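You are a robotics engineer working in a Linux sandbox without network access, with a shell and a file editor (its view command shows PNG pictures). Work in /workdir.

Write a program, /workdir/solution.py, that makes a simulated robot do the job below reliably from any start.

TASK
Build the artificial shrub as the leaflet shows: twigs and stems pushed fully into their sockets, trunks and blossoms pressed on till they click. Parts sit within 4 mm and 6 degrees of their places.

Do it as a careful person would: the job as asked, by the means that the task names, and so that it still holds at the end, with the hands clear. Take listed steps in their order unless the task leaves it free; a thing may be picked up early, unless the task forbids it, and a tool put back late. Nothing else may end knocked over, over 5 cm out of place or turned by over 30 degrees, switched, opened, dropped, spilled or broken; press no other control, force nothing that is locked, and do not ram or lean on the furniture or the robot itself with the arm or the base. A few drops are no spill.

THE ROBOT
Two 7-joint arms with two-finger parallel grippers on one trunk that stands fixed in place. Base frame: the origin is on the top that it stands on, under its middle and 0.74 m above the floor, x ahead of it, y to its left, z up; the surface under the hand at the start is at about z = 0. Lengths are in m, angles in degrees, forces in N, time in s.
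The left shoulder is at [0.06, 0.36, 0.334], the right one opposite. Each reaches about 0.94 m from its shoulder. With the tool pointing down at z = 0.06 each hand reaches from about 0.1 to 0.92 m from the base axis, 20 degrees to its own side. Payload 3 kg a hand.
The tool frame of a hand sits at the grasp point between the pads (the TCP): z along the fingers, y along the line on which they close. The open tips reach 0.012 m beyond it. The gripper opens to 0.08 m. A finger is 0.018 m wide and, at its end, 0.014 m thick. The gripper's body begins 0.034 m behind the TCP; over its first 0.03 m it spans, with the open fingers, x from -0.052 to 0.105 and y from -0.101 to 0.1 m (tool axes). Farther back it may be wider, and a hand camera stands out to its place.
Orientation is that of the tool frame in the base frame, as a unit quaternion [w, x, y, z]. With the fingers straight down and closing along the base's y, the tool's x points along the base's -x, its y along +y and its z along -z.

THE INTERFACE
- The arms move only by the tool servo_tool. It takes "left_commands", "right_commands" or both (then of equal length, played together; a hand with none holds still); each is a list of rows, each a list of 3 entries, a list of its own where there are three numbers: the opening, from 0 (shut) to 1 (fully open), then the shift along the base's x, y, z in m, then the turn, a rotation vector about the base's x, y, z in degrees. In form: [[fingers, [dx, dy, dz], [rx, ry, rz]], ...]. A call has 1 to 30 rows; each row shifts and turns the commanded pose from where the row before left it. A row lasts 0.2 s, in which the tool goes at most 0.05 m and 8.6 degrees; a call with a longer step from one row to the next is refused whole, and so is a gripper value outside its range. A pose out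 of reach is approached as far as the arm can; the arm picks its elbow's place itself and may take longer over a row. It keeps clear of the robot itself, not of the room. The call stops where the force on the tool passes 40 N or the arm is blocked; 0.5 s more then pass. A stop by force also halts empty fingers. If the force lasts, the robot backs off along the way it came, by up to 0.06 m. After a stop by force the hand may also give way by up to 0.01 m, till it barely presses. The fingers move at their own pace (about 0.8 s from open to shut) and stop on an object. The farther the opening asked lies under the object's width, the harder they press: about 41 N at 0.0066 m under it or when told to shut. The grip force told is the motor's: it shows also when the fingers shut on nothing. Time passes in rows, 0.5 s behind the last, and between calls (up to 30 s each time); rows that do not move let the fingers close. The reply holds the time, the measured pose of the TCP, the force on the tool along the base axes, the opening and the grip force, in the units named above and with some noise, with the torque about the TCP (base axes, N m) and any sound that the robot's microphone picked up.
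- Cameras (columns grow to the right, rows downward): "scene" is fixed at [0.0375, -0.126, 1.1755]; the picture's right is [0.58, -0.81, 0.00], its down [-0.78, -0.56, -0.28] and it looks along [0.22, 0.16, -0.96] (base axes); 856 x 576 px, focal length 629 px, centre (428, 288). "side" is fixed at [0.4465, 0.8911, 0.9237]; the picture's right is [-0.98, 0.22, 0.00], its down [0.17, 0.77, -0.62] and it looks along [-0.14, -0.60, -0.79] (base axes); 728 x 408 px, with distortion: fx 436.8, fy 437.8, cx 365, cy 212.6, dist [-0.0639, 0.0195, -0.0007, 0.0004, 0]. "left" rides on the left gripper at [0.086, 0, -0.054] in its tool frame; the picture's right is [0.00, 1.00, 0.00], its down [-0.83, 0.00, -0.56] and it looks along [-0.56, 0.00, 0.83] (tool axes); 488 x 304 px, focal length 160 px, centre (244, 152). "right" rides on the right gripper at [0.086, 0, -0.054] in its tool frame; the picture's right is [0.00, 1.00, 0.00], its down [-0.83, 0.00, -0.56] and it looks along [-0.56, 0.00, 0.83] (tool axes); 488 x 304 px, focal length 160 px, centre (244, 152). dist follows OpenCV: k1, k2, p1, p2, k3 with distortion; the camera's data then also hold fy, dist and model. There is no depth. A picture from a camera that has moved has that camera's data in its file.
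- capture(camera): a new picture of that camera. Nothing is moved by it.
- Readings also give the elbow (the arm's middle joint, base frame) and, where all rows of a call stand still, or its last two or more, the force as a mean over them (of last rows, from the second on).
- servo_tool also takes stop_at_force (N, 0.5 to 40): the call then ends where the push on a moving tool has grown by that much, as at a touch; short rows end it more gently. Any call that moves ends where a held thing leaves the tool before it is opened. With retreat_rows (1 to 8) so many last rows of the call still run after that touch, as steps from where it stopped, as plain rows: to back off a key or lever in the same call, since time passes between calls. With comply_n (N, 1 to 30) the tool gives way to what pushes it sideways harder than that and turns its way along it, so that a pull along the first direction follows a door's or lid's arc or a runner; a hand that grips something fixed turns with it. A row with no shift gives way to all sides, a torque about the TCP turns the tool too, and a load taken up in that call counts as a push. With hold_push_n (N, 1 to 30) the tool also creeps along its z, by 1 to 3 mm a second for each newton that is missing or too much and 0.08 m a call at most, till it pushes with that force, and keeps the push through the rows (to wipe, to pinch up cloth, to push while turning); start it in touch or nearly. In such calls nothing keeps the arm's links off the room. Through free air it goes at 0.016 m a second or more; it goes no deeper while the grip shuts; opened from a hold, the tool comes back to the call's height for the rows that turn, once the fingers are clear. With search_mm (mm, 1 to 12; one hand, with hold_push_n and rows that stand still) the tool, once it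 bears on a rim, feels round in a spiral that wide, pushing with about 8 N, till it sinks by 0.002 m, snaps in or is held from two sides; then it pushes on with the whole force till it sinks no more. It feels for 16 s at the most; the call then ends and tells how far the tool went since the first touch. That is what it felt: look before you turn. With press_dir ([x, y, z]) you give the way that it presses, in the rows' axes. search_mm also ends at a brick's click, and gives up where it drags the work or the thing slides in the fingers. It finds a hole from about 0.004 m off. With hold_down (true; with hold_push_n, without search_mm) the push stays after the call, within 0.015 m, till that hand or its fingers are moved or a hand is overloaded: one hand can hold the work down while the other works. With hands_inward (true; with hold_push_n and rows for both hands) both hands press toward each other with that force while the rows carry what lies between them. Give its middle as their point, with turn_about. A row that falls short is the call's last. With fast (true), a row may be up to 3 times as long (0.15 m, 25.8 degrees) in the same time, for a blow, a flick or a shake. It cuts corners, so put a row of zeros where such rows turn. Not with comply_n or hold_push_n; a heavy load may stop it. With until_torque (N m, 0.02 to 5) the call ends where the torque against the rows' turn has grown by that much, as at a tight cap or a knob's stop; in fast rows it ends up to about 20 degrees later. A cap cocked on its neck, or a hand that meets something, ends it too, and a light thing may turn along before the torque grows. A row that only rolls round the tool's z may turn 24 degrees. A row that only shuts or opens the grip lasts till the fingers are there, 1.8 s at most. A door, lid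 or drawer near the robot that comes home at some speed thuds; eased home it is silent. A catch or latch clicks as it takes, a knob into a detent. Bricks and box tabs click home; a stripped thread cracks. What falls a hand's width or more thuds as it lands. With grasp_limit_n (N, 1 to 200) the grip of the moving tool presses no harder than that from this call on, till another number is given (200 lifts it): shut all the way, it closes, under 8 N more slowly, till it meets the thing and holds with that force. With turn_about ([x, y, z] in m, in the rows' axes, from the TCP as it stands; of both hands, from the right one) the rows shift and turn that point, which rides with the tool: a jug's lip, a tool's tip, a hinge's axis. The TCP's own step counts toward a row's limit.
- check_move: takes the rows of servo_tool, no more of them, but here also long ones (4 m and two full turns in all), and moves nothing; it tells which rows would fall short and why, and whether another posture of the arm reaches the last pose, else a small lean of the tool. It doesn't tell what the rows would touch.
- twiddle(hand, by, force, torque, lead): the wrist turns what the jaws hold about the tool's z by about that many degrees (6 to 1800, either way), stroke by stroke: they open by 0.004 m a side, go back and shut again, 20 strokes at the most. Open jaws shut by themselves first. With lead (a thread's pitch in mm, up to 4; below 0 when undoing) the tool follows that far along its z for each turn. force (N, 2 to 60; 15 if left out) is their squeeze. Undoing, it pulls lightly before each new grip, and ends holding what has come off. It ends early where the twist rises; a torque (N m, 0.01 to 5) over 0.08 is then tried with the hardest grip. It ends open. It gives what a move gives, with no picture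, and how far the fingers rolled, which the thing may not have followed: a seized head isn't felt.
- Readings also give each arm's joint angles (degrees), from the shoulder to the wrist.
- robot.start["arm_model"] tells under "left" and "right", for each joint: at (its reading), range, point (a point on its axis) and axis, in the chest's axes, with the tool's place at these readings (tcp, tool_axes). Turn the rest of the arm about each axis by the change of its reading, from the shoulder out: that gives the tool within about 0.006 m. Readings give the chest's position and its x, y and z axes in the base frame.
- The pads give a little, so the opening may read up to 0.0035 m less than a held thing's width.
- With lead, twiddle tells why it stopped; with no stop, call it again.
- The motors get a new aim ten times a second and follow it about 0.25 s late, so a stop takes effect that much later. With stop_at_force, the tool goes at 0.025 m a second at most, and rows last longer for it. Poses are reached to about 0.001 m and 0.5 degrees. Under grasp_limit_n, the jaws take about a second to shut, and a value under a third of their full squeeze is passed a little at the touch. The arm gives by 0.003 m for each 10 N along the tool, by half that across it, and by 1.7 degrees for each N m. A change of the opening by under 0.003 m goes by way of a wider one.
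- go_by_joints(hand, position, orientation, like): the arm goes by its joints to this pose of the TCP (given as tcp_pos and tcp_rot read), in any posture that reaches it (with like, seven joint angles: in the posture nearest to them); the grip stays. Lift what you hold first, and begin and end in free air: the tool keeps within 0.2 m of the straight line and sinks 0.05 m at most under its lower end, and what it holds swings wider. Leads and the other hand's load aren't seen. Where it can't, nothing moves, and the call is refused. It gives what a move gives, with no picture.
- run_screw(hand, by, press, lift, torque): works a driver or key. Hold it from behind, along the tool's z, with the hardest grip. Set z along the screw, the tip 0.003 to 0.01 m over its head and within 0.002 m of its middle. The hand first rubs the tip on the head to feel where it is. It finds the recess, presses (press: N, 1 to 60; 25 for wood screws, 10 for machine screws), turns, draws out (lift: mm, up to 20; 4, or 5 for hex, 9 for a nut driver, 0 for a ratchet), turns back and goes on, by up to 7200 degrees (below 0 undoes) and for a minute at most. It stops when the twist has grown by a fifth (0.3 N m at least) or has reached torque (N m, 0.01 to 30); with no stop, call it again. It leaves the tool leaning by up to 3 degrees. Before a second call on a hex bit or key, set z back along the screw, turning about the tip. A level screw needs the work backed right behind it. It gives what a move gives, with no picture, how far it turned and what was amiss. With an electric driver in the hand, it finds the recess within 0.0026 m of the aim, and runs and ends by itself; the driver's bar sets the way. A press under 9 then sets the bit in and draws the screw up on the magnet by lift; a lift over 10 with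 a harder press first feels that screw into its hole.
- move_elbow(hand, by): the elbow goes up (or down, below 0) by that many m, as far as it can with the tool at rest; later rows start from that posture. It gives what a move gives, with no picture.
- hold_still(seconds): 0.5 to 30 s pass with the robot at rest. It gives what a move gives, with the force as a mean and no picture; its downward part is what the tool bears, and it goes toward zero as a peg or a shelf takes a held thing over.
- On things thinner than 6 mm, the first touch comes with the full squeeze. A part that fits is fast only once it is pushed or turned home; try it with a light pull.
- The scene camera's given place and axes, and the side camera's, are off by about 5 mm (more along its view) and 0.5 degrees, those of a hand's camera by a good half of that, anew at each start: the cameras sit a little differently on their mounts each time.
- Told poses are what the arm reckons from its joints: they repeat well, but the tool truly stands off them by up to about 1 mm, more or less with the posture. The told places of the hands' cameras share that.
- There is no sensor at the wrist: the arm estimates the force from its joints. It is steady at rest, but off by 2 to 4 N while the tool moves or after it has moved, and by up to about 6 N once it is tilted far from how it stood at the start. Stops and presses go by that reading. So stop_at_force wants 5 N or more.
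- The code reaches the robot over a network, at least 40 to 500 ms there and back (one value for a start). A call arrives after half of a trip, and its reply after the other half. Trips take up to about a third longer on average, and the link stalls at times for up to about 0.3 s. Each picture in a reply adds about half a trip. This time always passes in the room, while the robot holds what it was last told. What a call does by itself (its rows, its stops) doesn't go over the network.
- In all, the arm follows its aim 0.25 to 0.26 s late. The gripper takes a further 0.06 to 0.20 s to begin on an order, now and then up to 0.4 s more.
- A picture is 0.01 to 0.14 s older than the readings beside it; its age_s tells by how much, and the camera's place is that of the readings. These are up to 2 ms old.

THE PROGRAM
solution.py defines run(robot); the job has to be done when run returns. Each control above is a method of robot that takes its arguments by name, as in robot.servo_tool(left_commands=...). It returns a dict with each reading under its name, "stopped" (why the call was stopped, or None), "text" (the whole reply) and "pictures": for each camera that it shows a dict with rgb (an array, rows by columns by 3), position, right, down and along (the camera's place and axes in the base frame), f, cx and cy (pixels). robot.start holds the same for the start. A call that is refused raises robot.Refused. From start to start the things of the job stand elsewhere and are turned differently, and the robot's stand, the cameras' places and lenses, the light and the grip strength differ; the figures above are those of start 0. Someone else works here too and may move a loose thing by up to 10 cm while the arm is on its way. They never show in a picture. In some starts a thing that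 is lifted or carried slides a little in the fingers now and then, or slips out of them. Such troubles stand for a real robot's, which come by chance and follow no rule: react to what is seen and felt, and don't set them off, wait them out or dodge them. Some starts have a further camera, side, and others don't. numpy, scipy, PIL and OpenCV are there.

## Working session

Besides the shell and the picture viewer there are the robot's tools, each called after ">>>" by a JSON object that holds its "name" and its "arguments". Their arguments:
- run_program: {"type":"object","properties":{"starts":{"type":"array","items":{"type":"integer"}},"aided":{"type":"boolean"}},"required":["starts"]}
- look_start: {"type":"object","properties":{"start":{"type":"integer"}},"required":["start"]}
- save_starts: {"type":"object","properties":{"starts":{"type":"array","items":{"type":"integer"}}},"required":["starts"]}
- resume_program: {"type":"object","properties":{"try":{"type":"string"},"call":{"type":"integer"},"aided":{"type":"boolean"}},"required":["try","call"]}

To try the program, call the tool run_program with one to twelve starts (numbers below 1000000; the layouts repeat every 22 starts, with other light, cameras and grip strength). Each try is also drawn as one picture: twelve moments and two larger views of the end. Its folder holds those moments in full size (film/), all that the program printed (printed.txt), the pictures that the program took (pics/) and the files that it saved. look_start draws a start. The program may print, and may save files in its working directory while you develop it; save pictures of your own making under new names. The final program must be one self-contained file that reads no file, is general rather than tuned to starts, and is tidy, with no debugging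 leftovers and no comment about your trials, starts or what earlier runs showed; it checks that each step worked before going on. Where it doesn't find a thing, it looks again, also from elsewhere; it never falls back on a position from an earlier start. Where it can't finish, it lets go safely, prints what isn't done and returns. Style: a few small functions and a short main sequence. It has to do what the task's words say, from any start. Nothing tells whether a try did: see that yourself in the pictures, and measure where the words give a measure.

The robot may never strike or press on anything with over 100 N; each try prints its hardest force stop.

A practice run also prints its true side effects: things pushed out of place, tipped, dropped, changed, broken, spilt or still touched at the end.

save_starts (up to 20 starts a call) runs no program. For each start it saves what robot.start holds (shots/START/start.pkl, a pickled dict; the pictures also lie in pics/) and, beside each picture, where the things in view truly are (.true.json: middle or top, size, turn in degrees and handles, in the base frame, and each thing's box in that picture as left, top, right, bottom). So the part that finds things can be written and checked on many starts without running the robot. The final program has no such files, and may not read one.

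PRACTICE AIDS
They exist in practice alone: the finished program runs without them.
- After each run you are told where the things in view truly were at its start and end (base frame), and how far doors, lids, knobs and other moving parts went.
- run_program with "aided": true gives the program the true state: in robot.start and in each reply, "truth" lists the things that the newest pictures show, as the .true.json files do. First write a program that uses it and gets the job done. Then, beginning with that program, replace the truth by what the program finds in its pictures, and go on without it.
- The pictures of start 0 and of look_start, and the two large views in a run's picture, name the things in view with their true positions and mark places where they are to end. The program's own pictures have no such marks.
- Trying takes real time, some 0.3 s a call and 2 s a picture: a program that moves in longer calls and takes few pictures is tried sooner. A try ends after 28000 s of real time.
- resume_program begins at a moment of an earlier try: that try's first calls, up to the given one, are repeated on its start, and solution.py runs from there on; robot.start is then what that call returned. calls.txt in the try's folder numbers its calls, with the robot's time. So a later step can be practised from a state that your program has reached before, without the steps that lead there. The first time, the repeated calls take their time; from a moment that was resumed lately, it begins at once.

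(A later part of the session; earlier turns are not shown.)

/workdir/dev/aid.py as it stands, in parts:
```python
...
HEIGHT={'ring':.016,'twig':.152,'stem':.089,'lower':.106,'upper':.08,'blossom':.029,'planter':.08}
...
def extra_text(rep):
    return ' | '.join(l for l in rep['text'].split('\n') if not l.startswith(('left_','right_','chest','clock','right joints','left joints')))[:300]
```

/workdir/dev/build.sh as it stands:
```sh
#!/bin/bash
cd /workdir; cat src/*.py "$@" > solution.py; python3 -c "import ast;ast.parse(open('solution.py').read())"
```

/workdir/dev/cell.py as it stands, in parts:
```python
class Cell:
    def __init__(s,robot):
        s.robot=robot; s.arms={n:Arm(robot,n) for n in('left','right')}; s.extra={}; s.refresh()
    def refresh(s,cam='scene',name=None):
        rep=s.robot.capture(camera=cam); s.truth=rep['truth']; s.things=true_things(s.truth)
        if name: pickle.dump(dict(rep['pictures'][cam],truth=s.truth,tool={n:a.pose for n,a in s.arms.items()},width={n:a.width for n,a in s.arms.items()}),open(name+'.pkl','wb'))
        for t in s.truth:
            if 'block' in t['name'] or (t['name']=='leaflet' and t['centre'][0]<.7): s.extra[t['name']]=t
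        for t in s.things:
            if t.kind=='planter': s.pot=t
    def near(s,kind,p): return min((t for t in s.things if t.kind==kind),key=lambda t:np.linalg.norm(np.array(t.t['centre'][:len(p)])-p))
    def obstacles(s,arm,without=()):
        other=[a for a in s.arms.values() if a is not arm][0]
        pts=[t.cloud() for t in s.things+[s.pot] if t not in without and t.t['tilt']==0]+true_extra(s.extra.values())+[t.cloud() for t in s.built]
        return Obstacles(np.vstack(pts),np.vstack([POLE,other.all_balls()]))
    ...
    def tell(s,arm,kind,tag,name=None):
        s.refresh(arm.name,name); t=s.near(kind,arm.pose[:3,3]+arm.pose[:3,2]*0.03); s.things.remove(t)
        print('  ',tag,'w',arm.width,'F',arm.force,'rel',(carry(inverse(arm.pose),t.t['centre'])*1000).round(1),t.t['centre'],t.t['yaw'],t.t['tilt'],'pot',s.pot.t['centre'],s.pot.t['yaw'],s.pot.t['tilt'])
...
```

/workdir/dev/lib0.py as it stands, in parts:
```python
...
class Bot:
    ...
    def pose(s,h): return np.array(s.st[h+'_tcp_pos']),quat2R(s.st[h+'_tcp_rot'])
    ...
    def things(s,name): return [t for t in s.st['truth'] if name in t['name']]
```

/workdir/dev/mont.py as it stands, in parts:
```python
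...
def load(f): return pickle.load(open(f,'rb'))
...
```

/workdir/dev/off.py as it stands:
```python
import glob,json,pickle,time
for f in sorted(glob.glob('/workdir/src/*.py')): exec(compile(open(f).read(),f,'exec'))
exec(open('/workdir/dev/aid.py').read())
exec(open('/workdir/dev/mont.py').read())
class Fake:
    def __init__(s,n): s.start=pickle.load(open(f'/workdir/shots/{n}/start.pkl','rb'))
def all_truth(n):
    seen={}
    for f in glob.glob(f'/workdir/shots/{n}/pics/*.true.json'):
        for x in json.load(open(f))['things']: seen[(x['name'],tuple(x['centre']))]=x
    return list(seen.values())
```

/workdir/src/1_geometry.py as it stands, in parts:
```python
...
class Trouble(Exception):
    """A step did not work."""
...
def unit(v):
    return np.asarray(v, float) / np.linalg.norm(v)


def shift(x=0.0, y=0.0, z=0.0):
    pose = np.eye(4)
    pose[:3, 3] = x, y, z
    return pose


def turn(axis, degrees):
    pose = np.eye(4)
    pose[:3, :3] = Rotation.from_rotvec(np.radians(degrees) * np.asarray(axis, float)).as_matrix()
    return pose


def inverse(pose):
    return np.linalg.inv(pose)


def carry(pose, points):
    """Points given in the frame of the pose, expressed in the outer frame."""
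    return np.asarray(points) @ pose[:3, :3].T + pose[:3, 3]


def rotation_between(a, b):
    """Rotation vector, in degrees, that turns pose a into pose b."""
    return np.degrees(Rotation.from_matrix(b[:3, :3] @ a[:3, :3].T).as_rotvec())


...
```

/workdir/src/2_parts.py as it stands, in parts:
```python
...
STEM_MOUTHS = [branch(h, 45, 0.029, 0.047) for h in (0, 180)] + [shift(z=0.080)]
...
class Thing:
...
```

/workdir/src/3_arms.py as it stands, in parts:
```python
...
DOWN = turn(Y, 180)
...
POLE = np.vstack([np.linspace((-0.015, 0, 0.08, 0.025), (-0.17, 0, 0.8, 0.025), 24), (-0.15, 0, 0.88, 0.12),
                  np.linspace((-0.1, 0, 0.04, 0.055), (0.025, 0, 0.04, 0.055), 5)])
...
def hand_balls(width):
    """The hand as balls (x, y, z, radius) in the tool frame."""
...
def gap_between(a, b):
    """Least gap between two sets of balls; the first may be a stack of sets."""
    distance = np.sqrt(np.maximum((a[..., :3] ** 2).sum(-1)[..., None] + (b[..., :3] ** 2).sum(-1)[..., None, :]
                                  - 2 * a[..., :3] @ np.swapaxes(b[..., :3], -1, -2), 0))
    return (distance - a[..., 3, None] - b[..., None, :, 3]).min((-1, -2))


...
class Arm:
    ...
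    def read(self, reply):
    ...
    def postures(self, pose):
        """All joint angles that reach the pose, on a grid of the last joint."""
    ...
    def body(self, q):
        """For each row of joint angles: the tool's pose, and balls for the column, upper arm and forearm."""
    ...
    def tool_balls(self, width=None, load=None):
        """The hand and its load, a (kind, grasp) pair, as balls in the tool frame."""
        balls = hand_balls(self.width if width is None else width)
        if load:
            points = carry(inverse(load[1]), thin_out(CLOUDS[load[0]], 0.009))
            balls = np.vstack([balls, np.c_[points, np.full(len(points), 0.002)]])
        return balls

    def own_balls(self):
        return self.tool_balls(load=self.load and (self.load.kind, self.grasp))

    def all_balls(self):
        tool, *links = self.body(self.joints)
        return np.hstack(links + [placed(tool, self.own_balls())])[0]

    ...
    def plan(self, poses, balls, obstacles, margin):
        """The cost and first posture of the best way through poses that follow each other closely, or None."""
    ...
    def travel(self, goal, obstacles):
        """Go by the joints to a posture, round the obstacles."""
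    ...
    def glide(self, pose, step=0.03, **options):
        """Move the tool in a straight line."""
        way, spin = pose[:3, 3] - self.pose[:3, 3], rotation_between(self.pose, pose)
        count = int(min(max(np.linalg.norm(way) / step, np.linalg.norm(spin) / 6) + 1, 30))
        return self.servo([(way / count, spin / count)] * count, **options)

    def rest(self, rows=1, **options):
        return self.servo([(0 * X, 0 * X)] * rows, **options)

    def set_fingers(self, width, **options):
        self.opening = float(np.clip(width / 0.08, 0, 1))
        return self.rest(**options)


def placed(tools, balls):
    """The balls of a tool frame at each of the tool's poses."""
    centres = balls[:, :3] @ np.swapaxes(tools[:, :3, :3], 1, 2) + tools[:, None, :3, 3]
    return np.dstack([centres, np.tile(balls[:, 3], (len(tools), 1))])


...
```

```bash
cd /workdir && cat > dev/cell2.py <<'E'
GRIPS={'ring':(0.017,range(0,360,30),0.054,0.078,15),'lower':(0.095,(90,270),0.021,0.05,40),'upper':(0.068,range(0,360,30),0.015,0.045,40),
 'twig':(0.131,(90,270),0.02,0.05,40),'stem':(0.080,range(0,360,30),0.0095,0.04,40),'blossom':(0.017,range(0,360,30),0.044,0.072,20)}
TILTS=(0,15,-15,30,-30,45,-45,60,-60)
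PARK=np.array([-80,-20,0,115,0,85,0.])
class Cell2(Cell):
    def park(s,arm):
        if np.abs(arm.joints-PARK).max()>8: arm.travel(PARK,s.obstacles(arm))
    def choose(s,th,seat,tilts=TILTS,arms=None,h=None):
        kind=th.kind; h0,azs,w,o,F=GRIPS[kind]; h=h or h0
        spins=(0,180) if kind in('lower','upper') else range(0,360,30)
        obs={a:s.obstacles(a,[th]) for a in (arms or s.arms.values())}
        for tilt in tilts:
            best=[]
            for az in azs:
                G=shift(z=h)@turn(Z,az)@DOWN@turn(Y,tilt); T=th.pose@G
                for a in obs:
                    p=a.plan([T@shift(z=-.06),T,shift(z=.025)@T],a.tool_balls(o),obs[a],.002)
                    if not p: continue
                    for sp in spins:
                        P=seat@turn(Z,sp)@G
                        q=a.plan([shift(*(seat[:3,2]*.05))@P,P,P@shift(z=-.05)],a.tool_balls(o),obs[a],-.002 if kind=='ring' else .002)
                        if q: best.append((p[0]+q[0],a,G,p[1],sp,q[1],tilt))
            if best: return min(best,key=lambda b:b[0])[1:]
        raise Trouble('no plan')
    def bring(s,th,seat,gap,**k):
        arm,G,q0,sp,q1,tilt=s.choose(th,seat,**k); h0,azs,w,o,F=GRIPS[th.kind]; T=th.pose@G
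        print(th.kind,arm.name,'tilt',tilt,'spin',sp)
        arm.set_fingers(o); arm.travel(q0,s.obstacles(arm)); arm.glide(T,0.015); arm.set_fingers(0,grasp_limit_n=F)
        arm.load,arm.grasp=th,G; arm.glide(shift(z=0.03)@T,0.01); arm.glide(shift(z=0.05)@T); s.things.remove(th)
        s.tell(arm,th.kind,'lifted'); print('   nominal rel',(carry(inverse(G),[0,0,HEIGHT[th.kind]/2])*1000).round(1))
        arm.travel(q1,s.obstacles(arm)); P=seat@turn(Z,sp)@G
        arm.glide(shift(*(seat[:3,2]*gap))@P); s.tell(arm,th.kind,'arrived')
        return arm,P
    def push(s,arm,P,ax,d0,d1,step=0.001,limit=6):
        d=d0
        while d>d1:
            d-=step if d<0.0061 else 0.004
            rep=arm.glide(shift(*(ax*d))@P,0.002); r2=arm.rest(3); print('    d %.1f at %.1f'%(d*1000,(arm.pose[:3,3]-P[:3,3])@ax*1000),'Fax %.1f'%(arm.force@ax),arm.force,extra_text(rep),extra_text(r2))
            if arm.force@ax>limit or 'snap' in rep['text']+r2['text']: break
E
cat > dev/e10.py <<'E'
def run(robot):
    c=Cell2(robot); c.built=[]; L,R=c.arms['left'],c.arms['right']
    c.pot=Thing('planter',shift(.32,-.15,0)@turn(Z,-90)); c.pot.t=dict(tilt=0,centre=0,yaw=0)
    low=shift(.32,-.15,.058)@turn(Z,90)
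    up=low@shift(z=0.106-0.016)
    c.park(L); c.park(R); c.refresh()
    seat=up@shift(z=0.06+0.079)
    arm,P=c.bring(c.near('blossom',(.18,-.476)),seat,0.016)
    c.push(arm,P,Z,.016,-.01,limit=25); c.tell(arm,'blossom','pushed')
    arm.load=None; arm.set_fingers(0.072); arm.glide(arm.pose@shift(z=-.05)); c.tell(arm,'blossom','let go'); c.park(arm); c.refresh()
    seat=up@STEM_MOUTHS[1]@shift(z=-0.02); ax=seat[:3,2]
    arm,P=c.bring(c.near('stem',(.444,-.426)),seat,0.024,tilts=(30,45))
    c.push(arm,P,ax,.024,-.006,limit=3); c.tell(arm,'stem','pushed')
    arm.load=None; arm.set_fingers(0.04); arm.glide(arm.pose@shift(z=-.05)); c.tell(arm,'stem','let go'); c.park(arm); c.refresh()
    c.things=[t for t in c.things if t.t['centre'][2]<.1 or t.t['tilt']==0]
    seat=seat@shift(z=.079)
    arm,P=c.bring(c.near('blossom',(.184,-.271)),seat,0.016)
    c.push(arm,P,ax,.016,-.01,limit=15); c.tell(arm,'blossom','pushed')
    arm.load=None; arm.set_fingers(0.072); arm.glide(arm.pose@shift(z=-.05)); c.tell(arm,'blossom','let go'); c.park(arm); c.refresh()
    print([t.t for t in c.things if t.t['centre'][2]>.1])
E
dev/build.sh dev/aid.py dev/cell.py dev/cell2.py dev/e10.py
```

```text
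(no output)
```

>>> {"name": "resume_program", "arguments": {"try": "014_start15", "call": 129, "aided": true}}

```text
start 15: the program crashed; ended at 238 s after 63 calls; force stops 0; side effects: none; picture: runs/016_start15/film.png
truly, at the start (base frame, m): green moss ring middle [0.276, -0.51, 0.008], turned -68.0 degrees; leafy twig middle [0.385, 0.253, 0.086], turned -45.0 degrees; leafy twig middle [0.385, 0.161, 0.086], turned -45.0 degrees; leafy twig middle [0.385, 0.069, 0.086], turned -45.0 degrees; leafy twig middle [0.447, -0.186, 0.076], turned -1.0 degrees; flower stem middle [0.36, -0.302, 0.055], turned -45.0 degrees; flower stem middle [0.444, -0.426, 0.045], turned 58.0 degrees; flower stem middle [0.251, -0.376, 0.045], turned 107.0 degrees; long lower trunk middle [0.164, -0.044, 0.053], turned 98.0 degrees; short upper trunk middle [0.273, 0.275, 0.04], turned -113.0 degrees; pink camellia blossom middle [0.18, -0.476, 0.015], turned 128.0 degrees; pink camellia blossom middle [0.206, -0.162, 0.015], turned -154.0 degrees; pink camellia blossom middle [0.184, -0.271, 0.015], turned -16.0 degrees; leaflet middle [0.61, -0.504, 0.133], turned -89.0 degrees; stem block middle [0.36, -0.39, 0.013], turned -90.0 degrees; weighted white planter middle [0.32, -0.15, 0.04], turned -90.0 degrees
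truly, at the end (base frame, m): green moss ring middle [0.32, -0.15, 0.074], turned -68.0 degrees; leafy twig middle [0.385, 0.253, 0.086], turned -45.0 degrees; leafy twig middle [0.385, 0.161, 0.086], turned -45.0 degrees; leafy twig middle [0.385, 0.069, 0.086], turned -45.0 degrees; leafy twig middle [0.447, -0.186, 0.076], turned -1.0 degrees; flower stem middle [0.32, -0.15, 0.253], turned 90.0 degrees; flower stem middle [0.29, -0.366, 0.017], turned -4.0 degrees; flower stem middle [0.251, -0.376, 0.045], turned 107.0 degrees; long lower trunk middle [0.32, -0.15, 0.111], turned 90.0 degrees; short upper trunk middle [0.32, -0.15, 0.188], turned 90.0 degrees; pink camellia blossom middle [0.18, -0.476, 0.015], turned 128.0 degrees; pink camellia blossom middle [0.206, -0.162, 0.015], turned -154.0 degrees; pink camellia blossom middle [0.184, -0.271, 0.015], turned -16.0 degrees; stem block middle [0.36, -0.39, 0.013], turned -90.0 degrees; weighted white planter middle [0.32, -0.15, 0.04], turned -90.0 degrees; leaflet middle [0.61, -0.504, 0.133], turned -89.0 degrees
5698 -64.0012]
   arrived w 0.0 F [ 0.5 -0.4 -0.9] rel [ 22.8  46.7 321.4] [0.206, -0.162, 0.015] -154.0 0 pot [0.32, -0.15, 0.04] -90.0 0
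    d 12.0 at 12.1 Fax -0.7 [ 0.3 -1.4 -0.7]  
    d 8.0 at 8.5 Fax -0.5 [ 0.2  0.2 -0.5]  
    d 4.0 at 6.3 Fax 6.8 [ 1.4 -0.7  6.8]  
    d 3.0 at 6.1 Fax 14.0 [ 0.  -0.9 14. ]  
    d 2.0 at 5.9 Fax 23.2 [ 1.5  0.2 23.2]  
    d 1.0 at 5.8 Fax 33.5 [ 0.4 -0.2 33.5]  
   pushed w 0.0 F [ 0.4 -0.2 33.5] rel [ 28.2  47.2 311.8] [0.206, -0.162, 0.015] -154.0 0 pot [0.32, -0.15, 0.04] -90.0 0
   let go w 0.0719 F [ 0.5  0.2 -0.8] rel [ 23.7  47.4 347.1] [0.206, -0.162, 0.015] -154.0 0 pot [0.32, -0.15, 0.04] -90.0 0
stem right tilt 30 spin 150
   lifted w 0.0096 F [ 0.2 -1.6 -0.9] rel [-17.9   0.8  31.7] [0.444, -0.425, 0.095] 58.0 1 pot [0.32, -0.15, 0.04] -90.0 0
   nominal rel [-17.7  -0.   30.7]
   arrived w 0.0096 F [ 1.7 -2.6 -0.3] rel [-17.9   0.7  31.1] [0.32, -0.213, 0.23] 51.0 45 pot [0.32, -0.15, 0.04] -90.0 0
    d 20.0 at 21.1 Fax 6.6 [ 1.2 -4.4  4.9]  
   pushed w 0.0096 F [ 1.2 -4.4  4.9] rel [-17.4   0.9  31.4] [0.32, -0.21, 0.228] 51.0 46 pot [0.32, -0.15, 0.04] -90.0 0
   let go w 0.0397 F [ 0.5 -1.6 -0.1] rel [-29.9  62.2 100.8] [0.32, -0.15, 0.253] 90.0 0 pot [0.32, -0.15, 0.04] -90.0 0
blossom left tilt 15 spin 210
refused it found no way there; nothing moved [47.2 39.2 23.4 84.6 -7.2 50.2 57.2] [53.421  44.535  24.7749 96.2567 -5.9236 50.5464 61.    ]
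refused it found no way there; nothing moved [47.2 39.2 23.4 84.6 -7.2 50.2 57.2] [53.421  44.535  24.7749 96.2567 -5.9236 50.5464 61.    ]
refused it found no way there; nothing moved [47.2 39.2 23.4 84.6 -7.2 50.2 57.2] [53.421  44.535  24.7749 96.2567 -5.9236 50.5464 61.    ]
Traceback (most recent call last):
  File "solution.py", line 520, in run
    arm,P=c.bring(c.near('blossom',(.184,-.271)),seat,0.016)
          ~~~~~~~^^^^^^^^^^^^^^^^^^^^^^^^^^^^^^^^^^^^^^^^^^^
  File "solution.py", line 492, in bring
    arm.set_fingers(o); arm.travel(q0,s.obstacles(arm)); arm.glide(T,0.015); arm.set_fingers(0,grasp_limit_n=F)
                        ~~~~~~~~~~^^^^^^^^^^^^^^^^^^^^^
  File "solution.py", line 353, in travel
    raise Trouble(f'the {self.name} arm did not get to its place')
<run_path>.Trouble: the left arm did not get to its place
```

```bash
cd /workdir && head -c 1200 runs/016_start15/printed.txt
```

```text
blossom right tilt 15 spin 180
   lifted w 0.0 F [0.7 0.2 0. ] rel [-1.1  0.  58.8] [0.18, -0.476, 0.015] 128.0 0 pot [0.32, -0.15, 0.04] -90.0 0
   nominal rel [-0.6  0.   2.4]
refused it found no way there; nothing moved [ -49.3    3.    -6.6  158.  -113.6   -1.4 -143.1] [ -8.7737 -17.0014   0.2445 147.7005 -44.2783  44.5698 -64.0012]
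   arrived w 0.0 F [ 0.5 -0.4 -0.9] rel [ 22.8  46.7 321.4] [0.206, -0.162, 0.015] -154.0 0 pot [0.32, -0.15, 0.04] -90.0 0
    d 12.0 at 12.1 Fax -0.7 [ 0.3 -1.4 -0.7]  
    d 8.0 at 8.5 Fax -0.5 [ 0.2  0.2 -0.5]  
    d 4.0 at 6.3 Fax 6.8 [ 1.4 -0.7  6.8]  
    d 3.0 at 6.1 Fax 14.0 [ 0.  -0.9 14. ]  
    d 2.0 at 5.9 Fax 23.2 [ 1.5  0.2 23.2]  
    d 1.0 at 5.8 Fax 33.5 [ 0.4 -0.2 33.5]  
   pushed w 0.0 F [ 0.4 -0.2 33.5] rel [ 28.2  47.2 311.8] [0.206, -0.162, 0.015] -154.0 0 pot [0.32, -0.15, 0.04] -90.0 0
   let go w 0.0719 F [ 0.5  0.2 -0.8] rel [ 23.7  47.4 347.1] [0.206, -0.162, 0.015] -154.0 0 pot [0.32, -0.15, 0.04] -90.0 0
stem right tilt 30 spin 150
   lifted w 0.0096 F [ 0.2 -1.6 -0.9] rel [-17.9   0.8  31.7] [0.444, -0.425, 0.095] 58.0 1 pot [0.32, -0.15, 0.04] -90.0 0
   nominal rel [-17.7  -0.   30.7]
   arrived w 0.0096 F [ 1.7 -2
```

View /workdir/runs/016_start15/film.png

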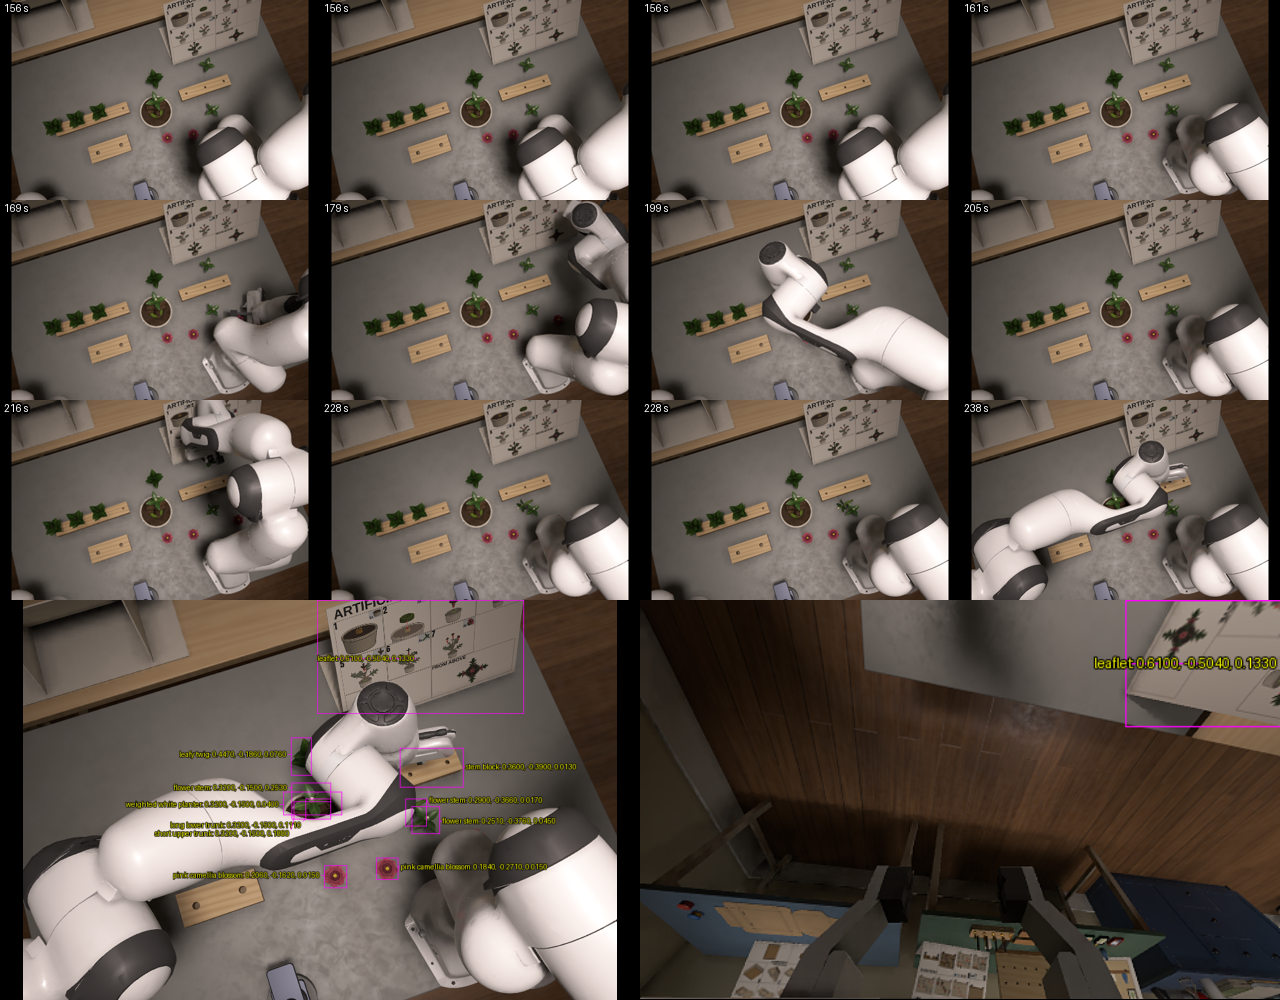

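```bash
cd /workdir && sed -n 130,146p runs/016_start15/calls.txt; cat > dev/e11.py <<'E'
def run(robot):
    c=Cell2(robot); c.built=[]; L,R=c.arms['left'],c.arms['right']
    print(R.joints,R.pose[:3,3],R.pose[:3,2])
    rows=[[0.9,list(R.pose[:3,2]*0.015),[0,0,0]]]*4
    r=robot.check_move(right_commands=rows); print({k:v for k,v in r.items() if 'left' not in k})
    r=R.glide(R.pose@shift(z=0.06),0.015); print(r['stopped'],extra_text(r),R.joints,R.pose[:3,3])
E
dev/build.sh dev/aid.py dev/cell.py dev/cell2.py dev/e11.py
```

```text
130 155.8 s capture
131 157.8 s go_by_joints
132 160.4 s go_by_joints
133 160.5 s capture
134 162.9 s servo_tool
135 166.4 s go_by_joints
136 168.5 s go_by_joints
137 169.3 s servo_tool
138 173.4 s servo_tool
139 174.2 s servo_tool
140 175.0 s servo_tool
141 175.1 s capture
142 176.8 s go_by_joints
143 178.9 s go_by_joints
144 182.2 s go_by_joints
145 183.2 s servo_tool
146 183.2 s capture
```

>>> {"name": "resume_program", "arguments": {"try": "016_start15", "call": 136, "aided": true}}

```text
start 15: the program ran to its end; ended at 170 s after 3 calls; force stops 0; side effects: none; picture: runs/017_start15/film.png
truly, at the start (base frame, m): green moss ring middle [0.276, -0.51, 0.008], turned -68.0 degrees; leafy twig middle [0.385, 0.253, 0.086], turned -45.0 degrees; leafy twig middle [0.385, 0.161, 0.086], turned -45.0 degrees; leafy twig middle [0.385, 0.069, 0.086], turned -45.0 degrees; leafy twig middle [0.447, -0.186, 0.076], turned -1.0 degrees; flower stem middle [0.36, -0.302, 0.055], turned -45.0 degrees; flower stem middle [0.444, -0.426, 0.045], turned 58.0 degrees; flower stem middle [0.251, -0.376, 0.045], turned 107.0 degrees; long lower trunk middle [0.164, -0.044, 0.053], turned 98.0 degrees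; short upper trunk middle [0.273, 0.275, 0.04], turned -113.0 degrees; pink camellia blossom middle [0.18, -0.476, 0.015], turned 128.0 degrees; pink camellia blossom middle [0.206, -0.162, 0.015], turned -154.0 degrees; pink camellia blossom middle [0.184, -0.271, 0.015], turned -16.0 degrees; leaflet middle [0.61, -0.504, 0.133], turned -89.0 degrees; stem block middle [0.36, -0.39, 0.013], turned -90.0 degrees; weighted white planter middle [0.32, -0.15, 0.04], turned -90.0 degrees
truly, at the end (base frame, m): green moss ring middle [0.32, -0.15, 0.074], turned -68.0 degrees; leafy twig middle [0.385, 0.253, 0.086], turned -45.0 degrees; leafy twig middle [0.385, 0.161, 0.086], turned -45.0 degrees; leafy twig middle [0.385, 0.069, 0.086], turned -45.0 degrees; leafy twig middle [0.447, -0.186, 0.076], turned -1.0 degrees; flower stem middle [0.32, -0.15, 0.253], turned 90.0 degrees; flower stem middle [0.444, -0.426, 0.045], turned 58.0 degrees; flower stem middle [0.251, -0.376, 0.045], turned 107.0 degrees; long lower trunk middle [0.32, -0.15, 0.111], turned 90.0 degrees; short upper trunk middle [0.32, -0.15, 0.188], turned 90.0 degrees; pink camellia blossom middle [0.18, -0.476, 0.015], turned 128.0 degrees; pink camellia blossom middle [0.206, -0.162, 0.015], turned -154.0 degrees; pink camellia blossom middle [0.184, -0.271, 0.015], turned -16.0 degrees; stem block middle [0.36, -0.39, 0.013], turned -90.0 degrees; weighted white planter middle [0.32, -0.15, 0.04], turned -90.0 degrees; leaflet middle [0.61, -0.504, 0.133], turned -89.0 degrees
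, 'size': [0.054, 0.054, 0.016], 'yaw': -68.0, 'tilt': 0, 'foot_top_z': [0.066, 0.082]}, {'name': 'leafy twig', 'centre': [0.385, 0.253, 0.086], 'size': [0.075, 0.077, 0.152], 'yaw': -45.0, 'tilt': 0, 'foot_top_z': [0.01, 0.162]}, {'name': 'leafy twig', 'centre': [0.385, 0.161, 0.086], 'size': [0.075, 0.077, 0.152], 'yaw': -45.0, 'tilt': 0, 'foot_top_z': [0.01, 0.162]}, {'name': 'leafy twig', 'centre': [0.385, 0.069, 0.086], 'size': [0.075, 0.077, 0.152], 'yaw': -45.0, 'tilt': 0, 'foot_top_z': [0.01, 0.162]}, {'name': 'leafy twig', 'centre': [0.447, -0.186, 0.076], 'size': [0.075, 0.077, 0.152], 'yaw': -1.0, 'tilt': 0, 'foot_top_z': [0.0, 0.152]}, {'name': 'flower stem', 'centre': [0.32, -0.15, 0.253], 'size': [0.07, 0.068, 0.089], 'yaw': 90.0, 'tilt': 0, 'foot_top_z': [0.208, 0.297]}, {'name': 'flower stem', 'centre': [0.444, -0.426, 0.045], 'size': [0.07, 0.068, 0.089], 'yaw': 58.0, 'tilt': 0, 'foot_top_z': [0.0, 0.089]}, {'name': 'flower stem', 'centre': [0.251, -0.376, 0.045], 'size': [0.07, 0.068, 0.089], 'yaw': 107.0, 'tilt': 0, 'foot_top_z': [0.0, 0.089]}, {'name': 'long lower trunk', 'centre': [0.32, -0.15, 0.111], 'size': [0.077, 0.072, 0.106], 'yaw': 90.0, 'tilt': 0, 'foot_top_z': [0.058, 0.164]}, {'name': 'short upper trunk', 'centre': [0.32, -0.15, 0.188], 'size': [0.069, 0.021, 0.08], 'yaw': 90.0, 'tilt': 0, 'foot_top_z': [0.148, 0.228]}, {'name': 'pink camellia blossom', 'centre': [0.18, -0.476, 0.015], 'size': [0.046, 0.046, 0.029], 'yaw': 128.0, 'tilt': 0, 'foot_top_z': [0.0, 0.029]}, {'name': 'pink camellia blossom', 'centre': [0.206, -0.162, 0.015], 'size': [0.046, 0.046, 0.029], 'yaw': -154.0, 'tilt': 0, 'foot_top_z': [0.0, 0.029]}, {'name': 'pink camellia blossom', 'centre': [0.184, -0.271, 0.015], 'size': [0.046, 0.046, 0.029], 'yaw': -16.0, 'tilt':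 0, 'foot_top_z': [0.0, 0.029]}, {'name': 'stem block', 'centre': [0.36, -0.39, 0.013], 'size': [0.23, 0.05, 0.026], 'yaw': -90.0, 'tilt': 0, 'foot_top_z': [0.0, 0.026]}, {'name': 'weighted white planter', 'centre': [0.32, -0.15, 0.04], 'size': [0.129, 0.129, 0.08], 'yaw': -90.0, 'tilt': 0, 'foot_top_z': [0.0, 0.08]}, {'name': 'leaflet', 'centre': [0.61, -0.504, 0.133], 'size': [0.42, 0.193, 0.265], 'yaw': -89.0, 'tilt': 0, 'foot_top_z': [0.0, 0.265]}], 'pictures': {}}
None right hand out of reach, approached as far as the arm can: row 1 (row 1: the arm would meet the robot's body; short by 0.012 m and 0.0 degrees) [ -69.6   12.8   -4.8  161.4 -149.1  -20.4 -172.7] [ 0.174  -0.4899  0.073 ]
```

```bash
cd /workdir && head -c 900 runs/017_start15/printed.txt; python3 - <<'E'
exec(open('dev/off.py').read())
r=Fake(15); R=Arm(r,'right'); print(r.start['arm_model']['right'].keys())
q=np.array([-69.6,12.8,-4.8,161.4,-149.1,-20.4,-172.7])
tool,column,upper,fore=R.body(q); hand=placed(tool,R.tool_balls(.072))
print(tool[0].round(3)); print(gap_between(hand,column),gap_between(hand,upper),gap_between(fore,column),gap_between(fore[:,3:],column),gap_between(fore[:,3:],upper[:,:3]), gap_between(hand[:,R.tool_balls(.072)[:,2]>-.12],fore[:,:6]))
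E
```

```text
[ -69.3   12.2   -5.   161.5 -149.6  -20.8 -172.2] [ 0.1739 -0.49    0.0754] [ 0.1     0.2378 -0.9662]
{'stopped': None, 'text': "right hand would fall short: row 1, 2, 3, 4 (row 1: the arm would meet the robot's body; short by 0.012 m and 0.0 degrees; no clear posture reaches the last pose from here; it does with the tool turned by [5.0, 13.0, 4.0] degrees about the base axes)", 'right hand would fall short': "row 1, 2, 3, 4 (row 1: the arm would meet the robot's body; short by 0.012 m and 0.0 degrees; no clear posture reaches the last pose from here; it does with the tool turned by [5.0, 13.0, 4.0] degrees about the base axes)", 'truth': [{'name': 'green moss ring', 'centre': [0.32, -0.15, 0.074], 'size': [0.054, 0.054, 0.016], 'yaw': -68.0, 'tilt': 0, 'foot_top_z': [0.066, 0.082]}, {'name': 'leafy twig', 'centre': [0.385, 0.253, 0.086], 'size': [0.075, 0.077, 0.152], 'yaw': -45.0, 'tidict_keys(['at', 'range', 'point', 'axis', 'slides', 'tcp', 'tool_axes'])
[[ 0.362  0.927  0.1    0.174]
 [ 0.896 -0.376  0.238 -0.49 ]
 [ 0.258  0.004 -0.966  0.073]
 [ 0.     0.     0.     1.   ]]
[0.0272] [0.1046] [0.113] [0.113] [0.1152] [0.1093]
```

```bash
cd /workdir && cat > dev/e12.py <<'E'
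import re
def run(robot):
    c=Cell2(robot); c.built=[]; L,R=c.arms['left'],c.arms['right']
    c.park(L); c.park(R)
    ob=c.obstacles(R); p=R.plan([shift(.45,-.2,.4)@DOWN],R.own_balls(),ob,0.0); R.travel(p[1],ob)
    rng=np.random.default_rng(1); out=[]
    for i in range(260):
        which=i%4
        if which in(0,1): a=np.radians(rng.uniform(-90,100)); goal=np.array([.06,-.36,rng.uniform(.015,.14)])
        if which==2: a=np.radians(rng.uniform(-100,10)); goal=np.array([.06,.36,rng.uniform(.015,.3)])
        if which==3: a=np.radians(rng.uniform(-80,10)); goal=np.array([0,0,rng.uniform(.015,.3)])
        d=np.array([np.cos(a),np.sin(a),0])
        T=shift(*(goal+d*(0.25 if which<3 else .19)))@turn(unit(np.r_[rng.normal(size=2),0]),rng.uniform(0,40))@turn(Z,rng.uniform(-180,180))@DOWN
        if len(R.postures(T))<20: continue
        way,spin=T[:3,3]-R.pose[:3,3],rotation_between(R.pose,T)
        rows=[[0.9,list(way/4),list(spin/4)]]*4+[[0.9,list(-d*0.007),[0,0,0]]]*26
        try: r=robot.check_move(right_commands=rows)
        except robot.Refused as e: print(e); continue
        out.append((which,T,d,r['text']))
    pickle.dump(dict(out=out,L=L.joints,R=R.joints),open('self.pkl','wb')); print(len(out))
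E
dev/build.sh dev/aid.py dev/cell.py dev/cell2.py dev/e12.py
```

```text
(no output)
```

>>> {"name": "resume_program", "arguments": {"try": "014_start15", "call": 129, "aided": true}}

```text
start 15: the program crashed; ended at 156 s after 1 calls; force stops 0; side effects: none; picture: runs/018_start15/film.png
truly, at the start (base frame, m): green moss ring middle [0.276, -0.51, 0.008], turned -68.0 degrees; leafy twig middle [0.385, 0.253, 0.086], turned -45.0 degrees; leafy twig middle [0.385, 0.161, 0.086], turned -45.0 degrees; leafy twig middle [0.385, 0.069, 0.086], turned -45.0 degrees; leafy twig middle [0.447, -0.186, 0.076], turned -1.0 degrees; flower stem middle [0.36, -0.302, 0.055], turned -45.0 degrees; flower stem middle [0.444, -0.426, 0.045], turned 58.0 degrees; flower stem middle [0.251, -0.376, 0.045], turned 107.0 degrees; long lower trunk middle [0.164, -0.044, 0.053], turned 98.0 degrees; short upper trunk middle [0.273, 0.275, 0.04], turned -113.0 degrees; pink camellia blossom middle [0.18, -0.476, 0.015], turned 128.0 degrees; pink camellia blossom middle [0.206, -0.162, 0.015], turned -154.0 degrees; pink camellia blossom middle [0.184, -0.271, 0.015], turned -16.0 degrees; leaflet middle [0.61, -0.504, 0.133], turned -89.0 degrees; stem block middle [0.36, -0.39, 0.013], turned -90.0 degrees; weighted white planter middle [0.32, -0.15, 0.04], turned -90.0 degrees
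truly, at the end (base frame, m): green moss ring middle [0.32, -0.15, 0.074], turned -68.0 degrees; leafy twig middle [0.385, 0.253, 0.086], turned -45.0 degrees; leafy twig middle [0.385, 0.161, 0.086], turned -45.0 degrees; leafy twig middle [0.385, 0.069, 0.086], turned -45.0 degrees; leafy twig middle [0.447, -0.186, 0.076], turned -1.0 degrees; flower stem middle [0.32, -0.15, 0.253], turned 90.0 degrees; flower stem middle [0.444, -0.426, 0.045], turned 58.0 degrees; flower stem middle [0.251, -0.376, 0.045], turned 107.0 degrees; long lower trunk middle [0.32, -0.15, 0.111], turned 90.0 degrees; short upper trunk middle [0.32, -0.15, 0.188], turned 90.0 degrees; pink camellia blossom middle [0.18, -0.476, 0.015], turned 128.0 degrees; pink camellia blossom middle [0.206, -0.162, 0.015], turned -154.0 degrees; pink camellia blossom middle [0.184, -0.271, 0.015], turned -16.0 degrees
Traceback (most recent call last):
  File "solution.py", line 507, in run
    c.park(L); c.park(R)
    ~~~~~~^^^
  File "solution.py", line 471, in park
    if np.abs(arm.joints-PARK).max()>8: arm.travel(PARK,s.obstacles(arm))
                                                        ~~~~~~~~~~~^^^^^
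  File "solution.py", line 427, in obstacles
    pts=[t.cloud() for t in s.things+[s.pot] if t not in without and t.t['tilt']==0]+true_extra(s.extra.values())+[t.cloud() for t in s.built]
                                      ^^^^^
AttributeError: 'Cell2' object has no attribute 'pot'
```

```bash
cd /workdir && sed -i "s/s.extra={}; s.refresh()/s.extra={}; s.built=[]; s.pot=Thing('planter',shift(.32,-.15,0)@turn(Z,-90)); s.pot.t=dict(tilt=0,centre=0,yaw=0); s.refresh()/" dev/cell.py && dev/build.sh dev/aid.py dev/cell.py dev/cell2.py dev/e12.py
```

```text
(no output)
```

>>> {"name": "resume_program", "arguments": {"try": "014_start15", "call": 129, "aided": true}}

```text
start 15: the program ran to its end; ended at 180 s after 208 calls; force stops 0; side effects: none; picture: runs/019_start15/film.png
truly, at the start (base frame, m): green moss ring middle [0.276, -0.51, 0.008], turned -68.0 degrees; leafy twig middle [0.385, 0.253, 0.086], turned -45.0 degrees; leafy twig middle [0.385, 0.161, 0.086], turned -45.0 degrees; leafy twig middle [0.385, 0.069, 0.086], turned -45.0 degrees; leafy twig middle [0.447, -0.186, 0.076], turned -1.0 degrees; flower stem middle [0.36, -0.302, 0.055], turned -45.0 degrees; flower stem middle [0.444, -0.426, 0.045], turned 58.0 degrees; flower stem middle [0.251, -0.376, 0.045], turned 107.0 degrees; long lower trunk middle [0.164, -0.044, 0.053], turned 98.0 degrees; short upper trunk middle [0.273, 0.275, 0.04], turned -113.0 degrees; pink camellia blossom middle [0.18, -0.476, 0.015], turned 128.0 degrees; pink camellia blossom middle [0.206, -0.162, 0.015], turned -154.0 degrees; pink camellia blossom middle [0.184, -0.271, 0.015], turned -16.0 degrees; leaflet middle [0.61, -0.504, 0.133], turned -89.0 degrees;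 stem block middle [0.36, -0.39, 0.013], turned -90.0 degrees; weighted white planter middle [0.32, -0.15, 0.04], turned -90.0 degrees
truly, at the end (base frame, m): green moss ring middle [0.32, -0.15, 0.074], turned -68.0 degrees; leafy twig middle [0.385, 0.253, 0.086], turned -45.0 degrees; leafy twig middle [0.385, 0.161, 0.086], turned -45.0 degrees; leafy twig middle [0.385, 0.069, 0.086], turned -45.0 degrees; leafy twig middle [0.447, -0.186, 0.076], turned -1.0 degrees; flower stem middle [0.32, -0.15, 0.253], turned 90.0 degrees; flower stem middle [0.444, -0.426, 0.045], turned 58.0 degrees; flower stem middle [0.251, -0.376, 0.045], turned 107.0 degrees; long lower trunk middle [0.32, -0.15, 0.111], turned 90.0 degrees; short upper trunk middle [0.32, -0.15, 0.188], turned 90.0 degrees; pink camellia blossom middle [0.18, -0.476, 0.015], turned 128.0 degrees; pink camellia blossom middle [0.206, -0.162, 0.015], turned -154.0 degrees; pink camellia blossom middle [0.184, -0.271, 0.015], turned -16.0 degrees; weighted white planter middle [0.32, -0.15, 0.04], turned -90.0 degrees; stem block middle [0.36, -0.39, 0.013], turned -90.0 degrees
203
```

```bash
cd /workdir && cat > dev/p3.py <<'E'
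exec(open('dev/off.py').read())
import re,collections
D=load('runs/019_start15/self.pkl'); r=Fake(15); L,R=Arm(r,'left'),Arm(r,'right'); L.joints=D['L']
print(collections.Counter(re.sub(r'[\d.]+','N',re.search(r'\(row \d+: ([^;]*)',t).group(1)) if '(row' in t else t[:40] for _,_,_,t in D['out']))
hb=hand_balls(.072); res={k:[] for k in range(4)}
for w,T,d,t in D['out']:
    m=re.search(r'\(row (\d+): ([^;]*); short by ([\d.]+)',t)
    if not m or int(m.group(1))<6 or 'meet' not in m.group(2): continue
    P=shift(*(-d*(0.007*(int(m.group(1))-4)-float(m.group(3)))))@T
    h=placed(P[None],hb)[0]
    ob={0:R.body(D['R'])[1][0],1:R.body(D['R'])[1][0],2:L.all_balls(),3:POLE}[w]
    g=np.linalg.norm(h[:,None,:3]-ob[None,:,:3],axis=2)-h[:,None,3]-ob[None,:,3]; i,j=np.unravel_index(g.argmin(),g.shape)
    res[max(w,1)].append((g.min()*1000,*(hb[i,:3]*1000),*(ob[j,:3]*1000),np.degrees(np.arctan2(d[1],d[0])),h[i,2]*1000))
for k in (1,2,3):
    a=np.array(sorted(res[k])); print(k,len(a)); print(a.round().astype(int)[::(2 if len(a)>40 else 1)])
E
python3 dev/p3.py
```

```text
Counter({"the arm would meet the robot's body": 103, 'joint N, N at its end (N is at the shoulder)': 40, 'joint N at its end (N is at the shoulder)': 32, 'the arm would meet the other arm': 25, 'joint N, N, N at its end (N is at the shoulder)': 2, 'every row is in reach': 1})
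1 19
[[  16    3  -43    6   60 -360   44  -60   56]
 [  19    8   90  -46   60 -360  164   31  178]
 [  23   -8  -90  -46  -10 -360   34   67   68]
 [  26   -8   90  -46   60 -360  104  -66  125]
 [  26   -3  -43    6   60 -360   44  -21   60]
 [  26    8   90  -46   60 -360  104  -77   99]
 [  29   -8   90  -46   60 -360   44   50   61]
 [  29   -8   90  -46   60 -360   44  -15   81]
 [  32    0   75  -88   60 -360  104    8  130]
 [  33    8  -90  -46   60 -360  104  -59  143]
 [  34   -8  -90  -46   60 -360   44   58   76]
 [  37    8  -90  -46   60 -360  104   24  103]
 [  41    0  -78  -63   60 -360  104   40  114]
 [  41    8   90  -46   60 -360  104   68  127]
 [  49   -8  -90  -46   60 -360  104   -6  129]
 [  58   -3   43    6   60 -360  104  -18  139]
 [  63   93    0  -65   60 -360  224   -2  222]
 [  69    8   90  -46   60 -360  164    9  182]
 [ 103  -38    0  -56   60 -360  104  -69  143]]
2 30
[[ -13    0   70 -125  128  344  334  -48  299]
 [  -2    0    0 -250   45  297  513  -82  520]
 [  -1    0   70 -125  128  344  334  -61  311]
 [   3    0   70 -125  128  344  334  -86  279]
 [   4    0    0 -250   84  330  400  -96  391]
 [   5    0  -78  -63   60  360  224  -59  217]
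 [   5    0   75  -88   60  360  274  -93  289]
 [   7    0    0 -250   45  297  513  -91  531]
 [   8    0    0 -250   50  317  456  -44  426]
 [  10  -38    0  -56  128  344  334  -20  306]
 [  10    0  -78  -63   60  360  224  -79  206]
 [  11    0  -70 -125  128  344  334  -40  268]
 [  11   -8   90  -46  128  344  334   -1  293]
 [  12    0   75  -88  128  344  334  -64  321]
 [  16  -38    0  -72   84  330  400  -70  368]
 [  19    0  -75  -88  128  344  334  -39  284]
 [  20   93    0  -65  128  344  334  -25  342]
 [  20  -38    0  -56  128  344  334  -41  350]
 [  21    0    0 -250  128  344  334  -86  375]
 [  22  -38    0  -72  128  344  334  -38  306]
 [  22    0    0 -140  128  344  334    7  364]
 [  24    0    0 -250  128  344  334  -32  298]
 [  28    0    0 -210  128  344  334  -30  286]
 [  29  -38    0  -56   60  360   44  -49   68]
 [  32    0    0 -250  128  344  334  -29  341]
 [  34    0  -70 -125   60  360  164  -95  162]
 [  35    0   75  -88   60  360  224  -61  200]
 [  36   93    0  -65   60  360  224  -54  215]
 [  38    0   70 -125   60  360  224  -63  232]
 [  47   93    0  -65   60  360  104   -3  142]]
3 25
[[ -31   93    0  -65   25    0   40  -17   70]
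 [ -13    0   70 -125  -62    0  299  -60  306]
 [ -12    0   70 -125  -35    0  174   10  189]
 [ -11   -3   43    6   25    0   40  -21   64]
 [  -5    3  -43    6   25    0   40  -33   20]
 [  -3    3   43    6   25    0   40    2   59]
 [  -3    0   75  -88  -76    0  362    2  374]
 [  -3   93    0  -65   25    0   40    0  109]
 [   2   -8   90  -46  -69    0  330  -25  341]
 [   3    3   43    6  -49    0  237  -39  240]
 [   3   -8   90  -46  -62    0  299  -33  304]
 [   4   93    0  -65  -62    0  299  -11  299]
 [   5    0    0 -250  -89    0  424  -28  454]
 [   5   -8   90  -46  -69    0  330    0  350]
 [   7    0   75  -88  -69    0  330  -73  347]
 [   7    0    0 -250  -89    0  424  -24  453]
 [   8   93    0  -65  -69    0  330  -33  328]
 [   9    3  -43    6  -42    0  205  -28  209]
 [   9    8   90  -46  -55    0  268   -5  280]
 [   9    0   75  -88  -28    0  143  -27  169]
 [   9    8   90  -46  -35    0  174    7  173]
 [   9    3  -43    6  -42    0  205  -22  225]
 [  10    8   90  -46  -28    0  143   -2  157]
 [  13   93    0  -65  -22    0  111  -18  132]
 [  77    0  -70 -125  -76    0  362   -5  397]]
```

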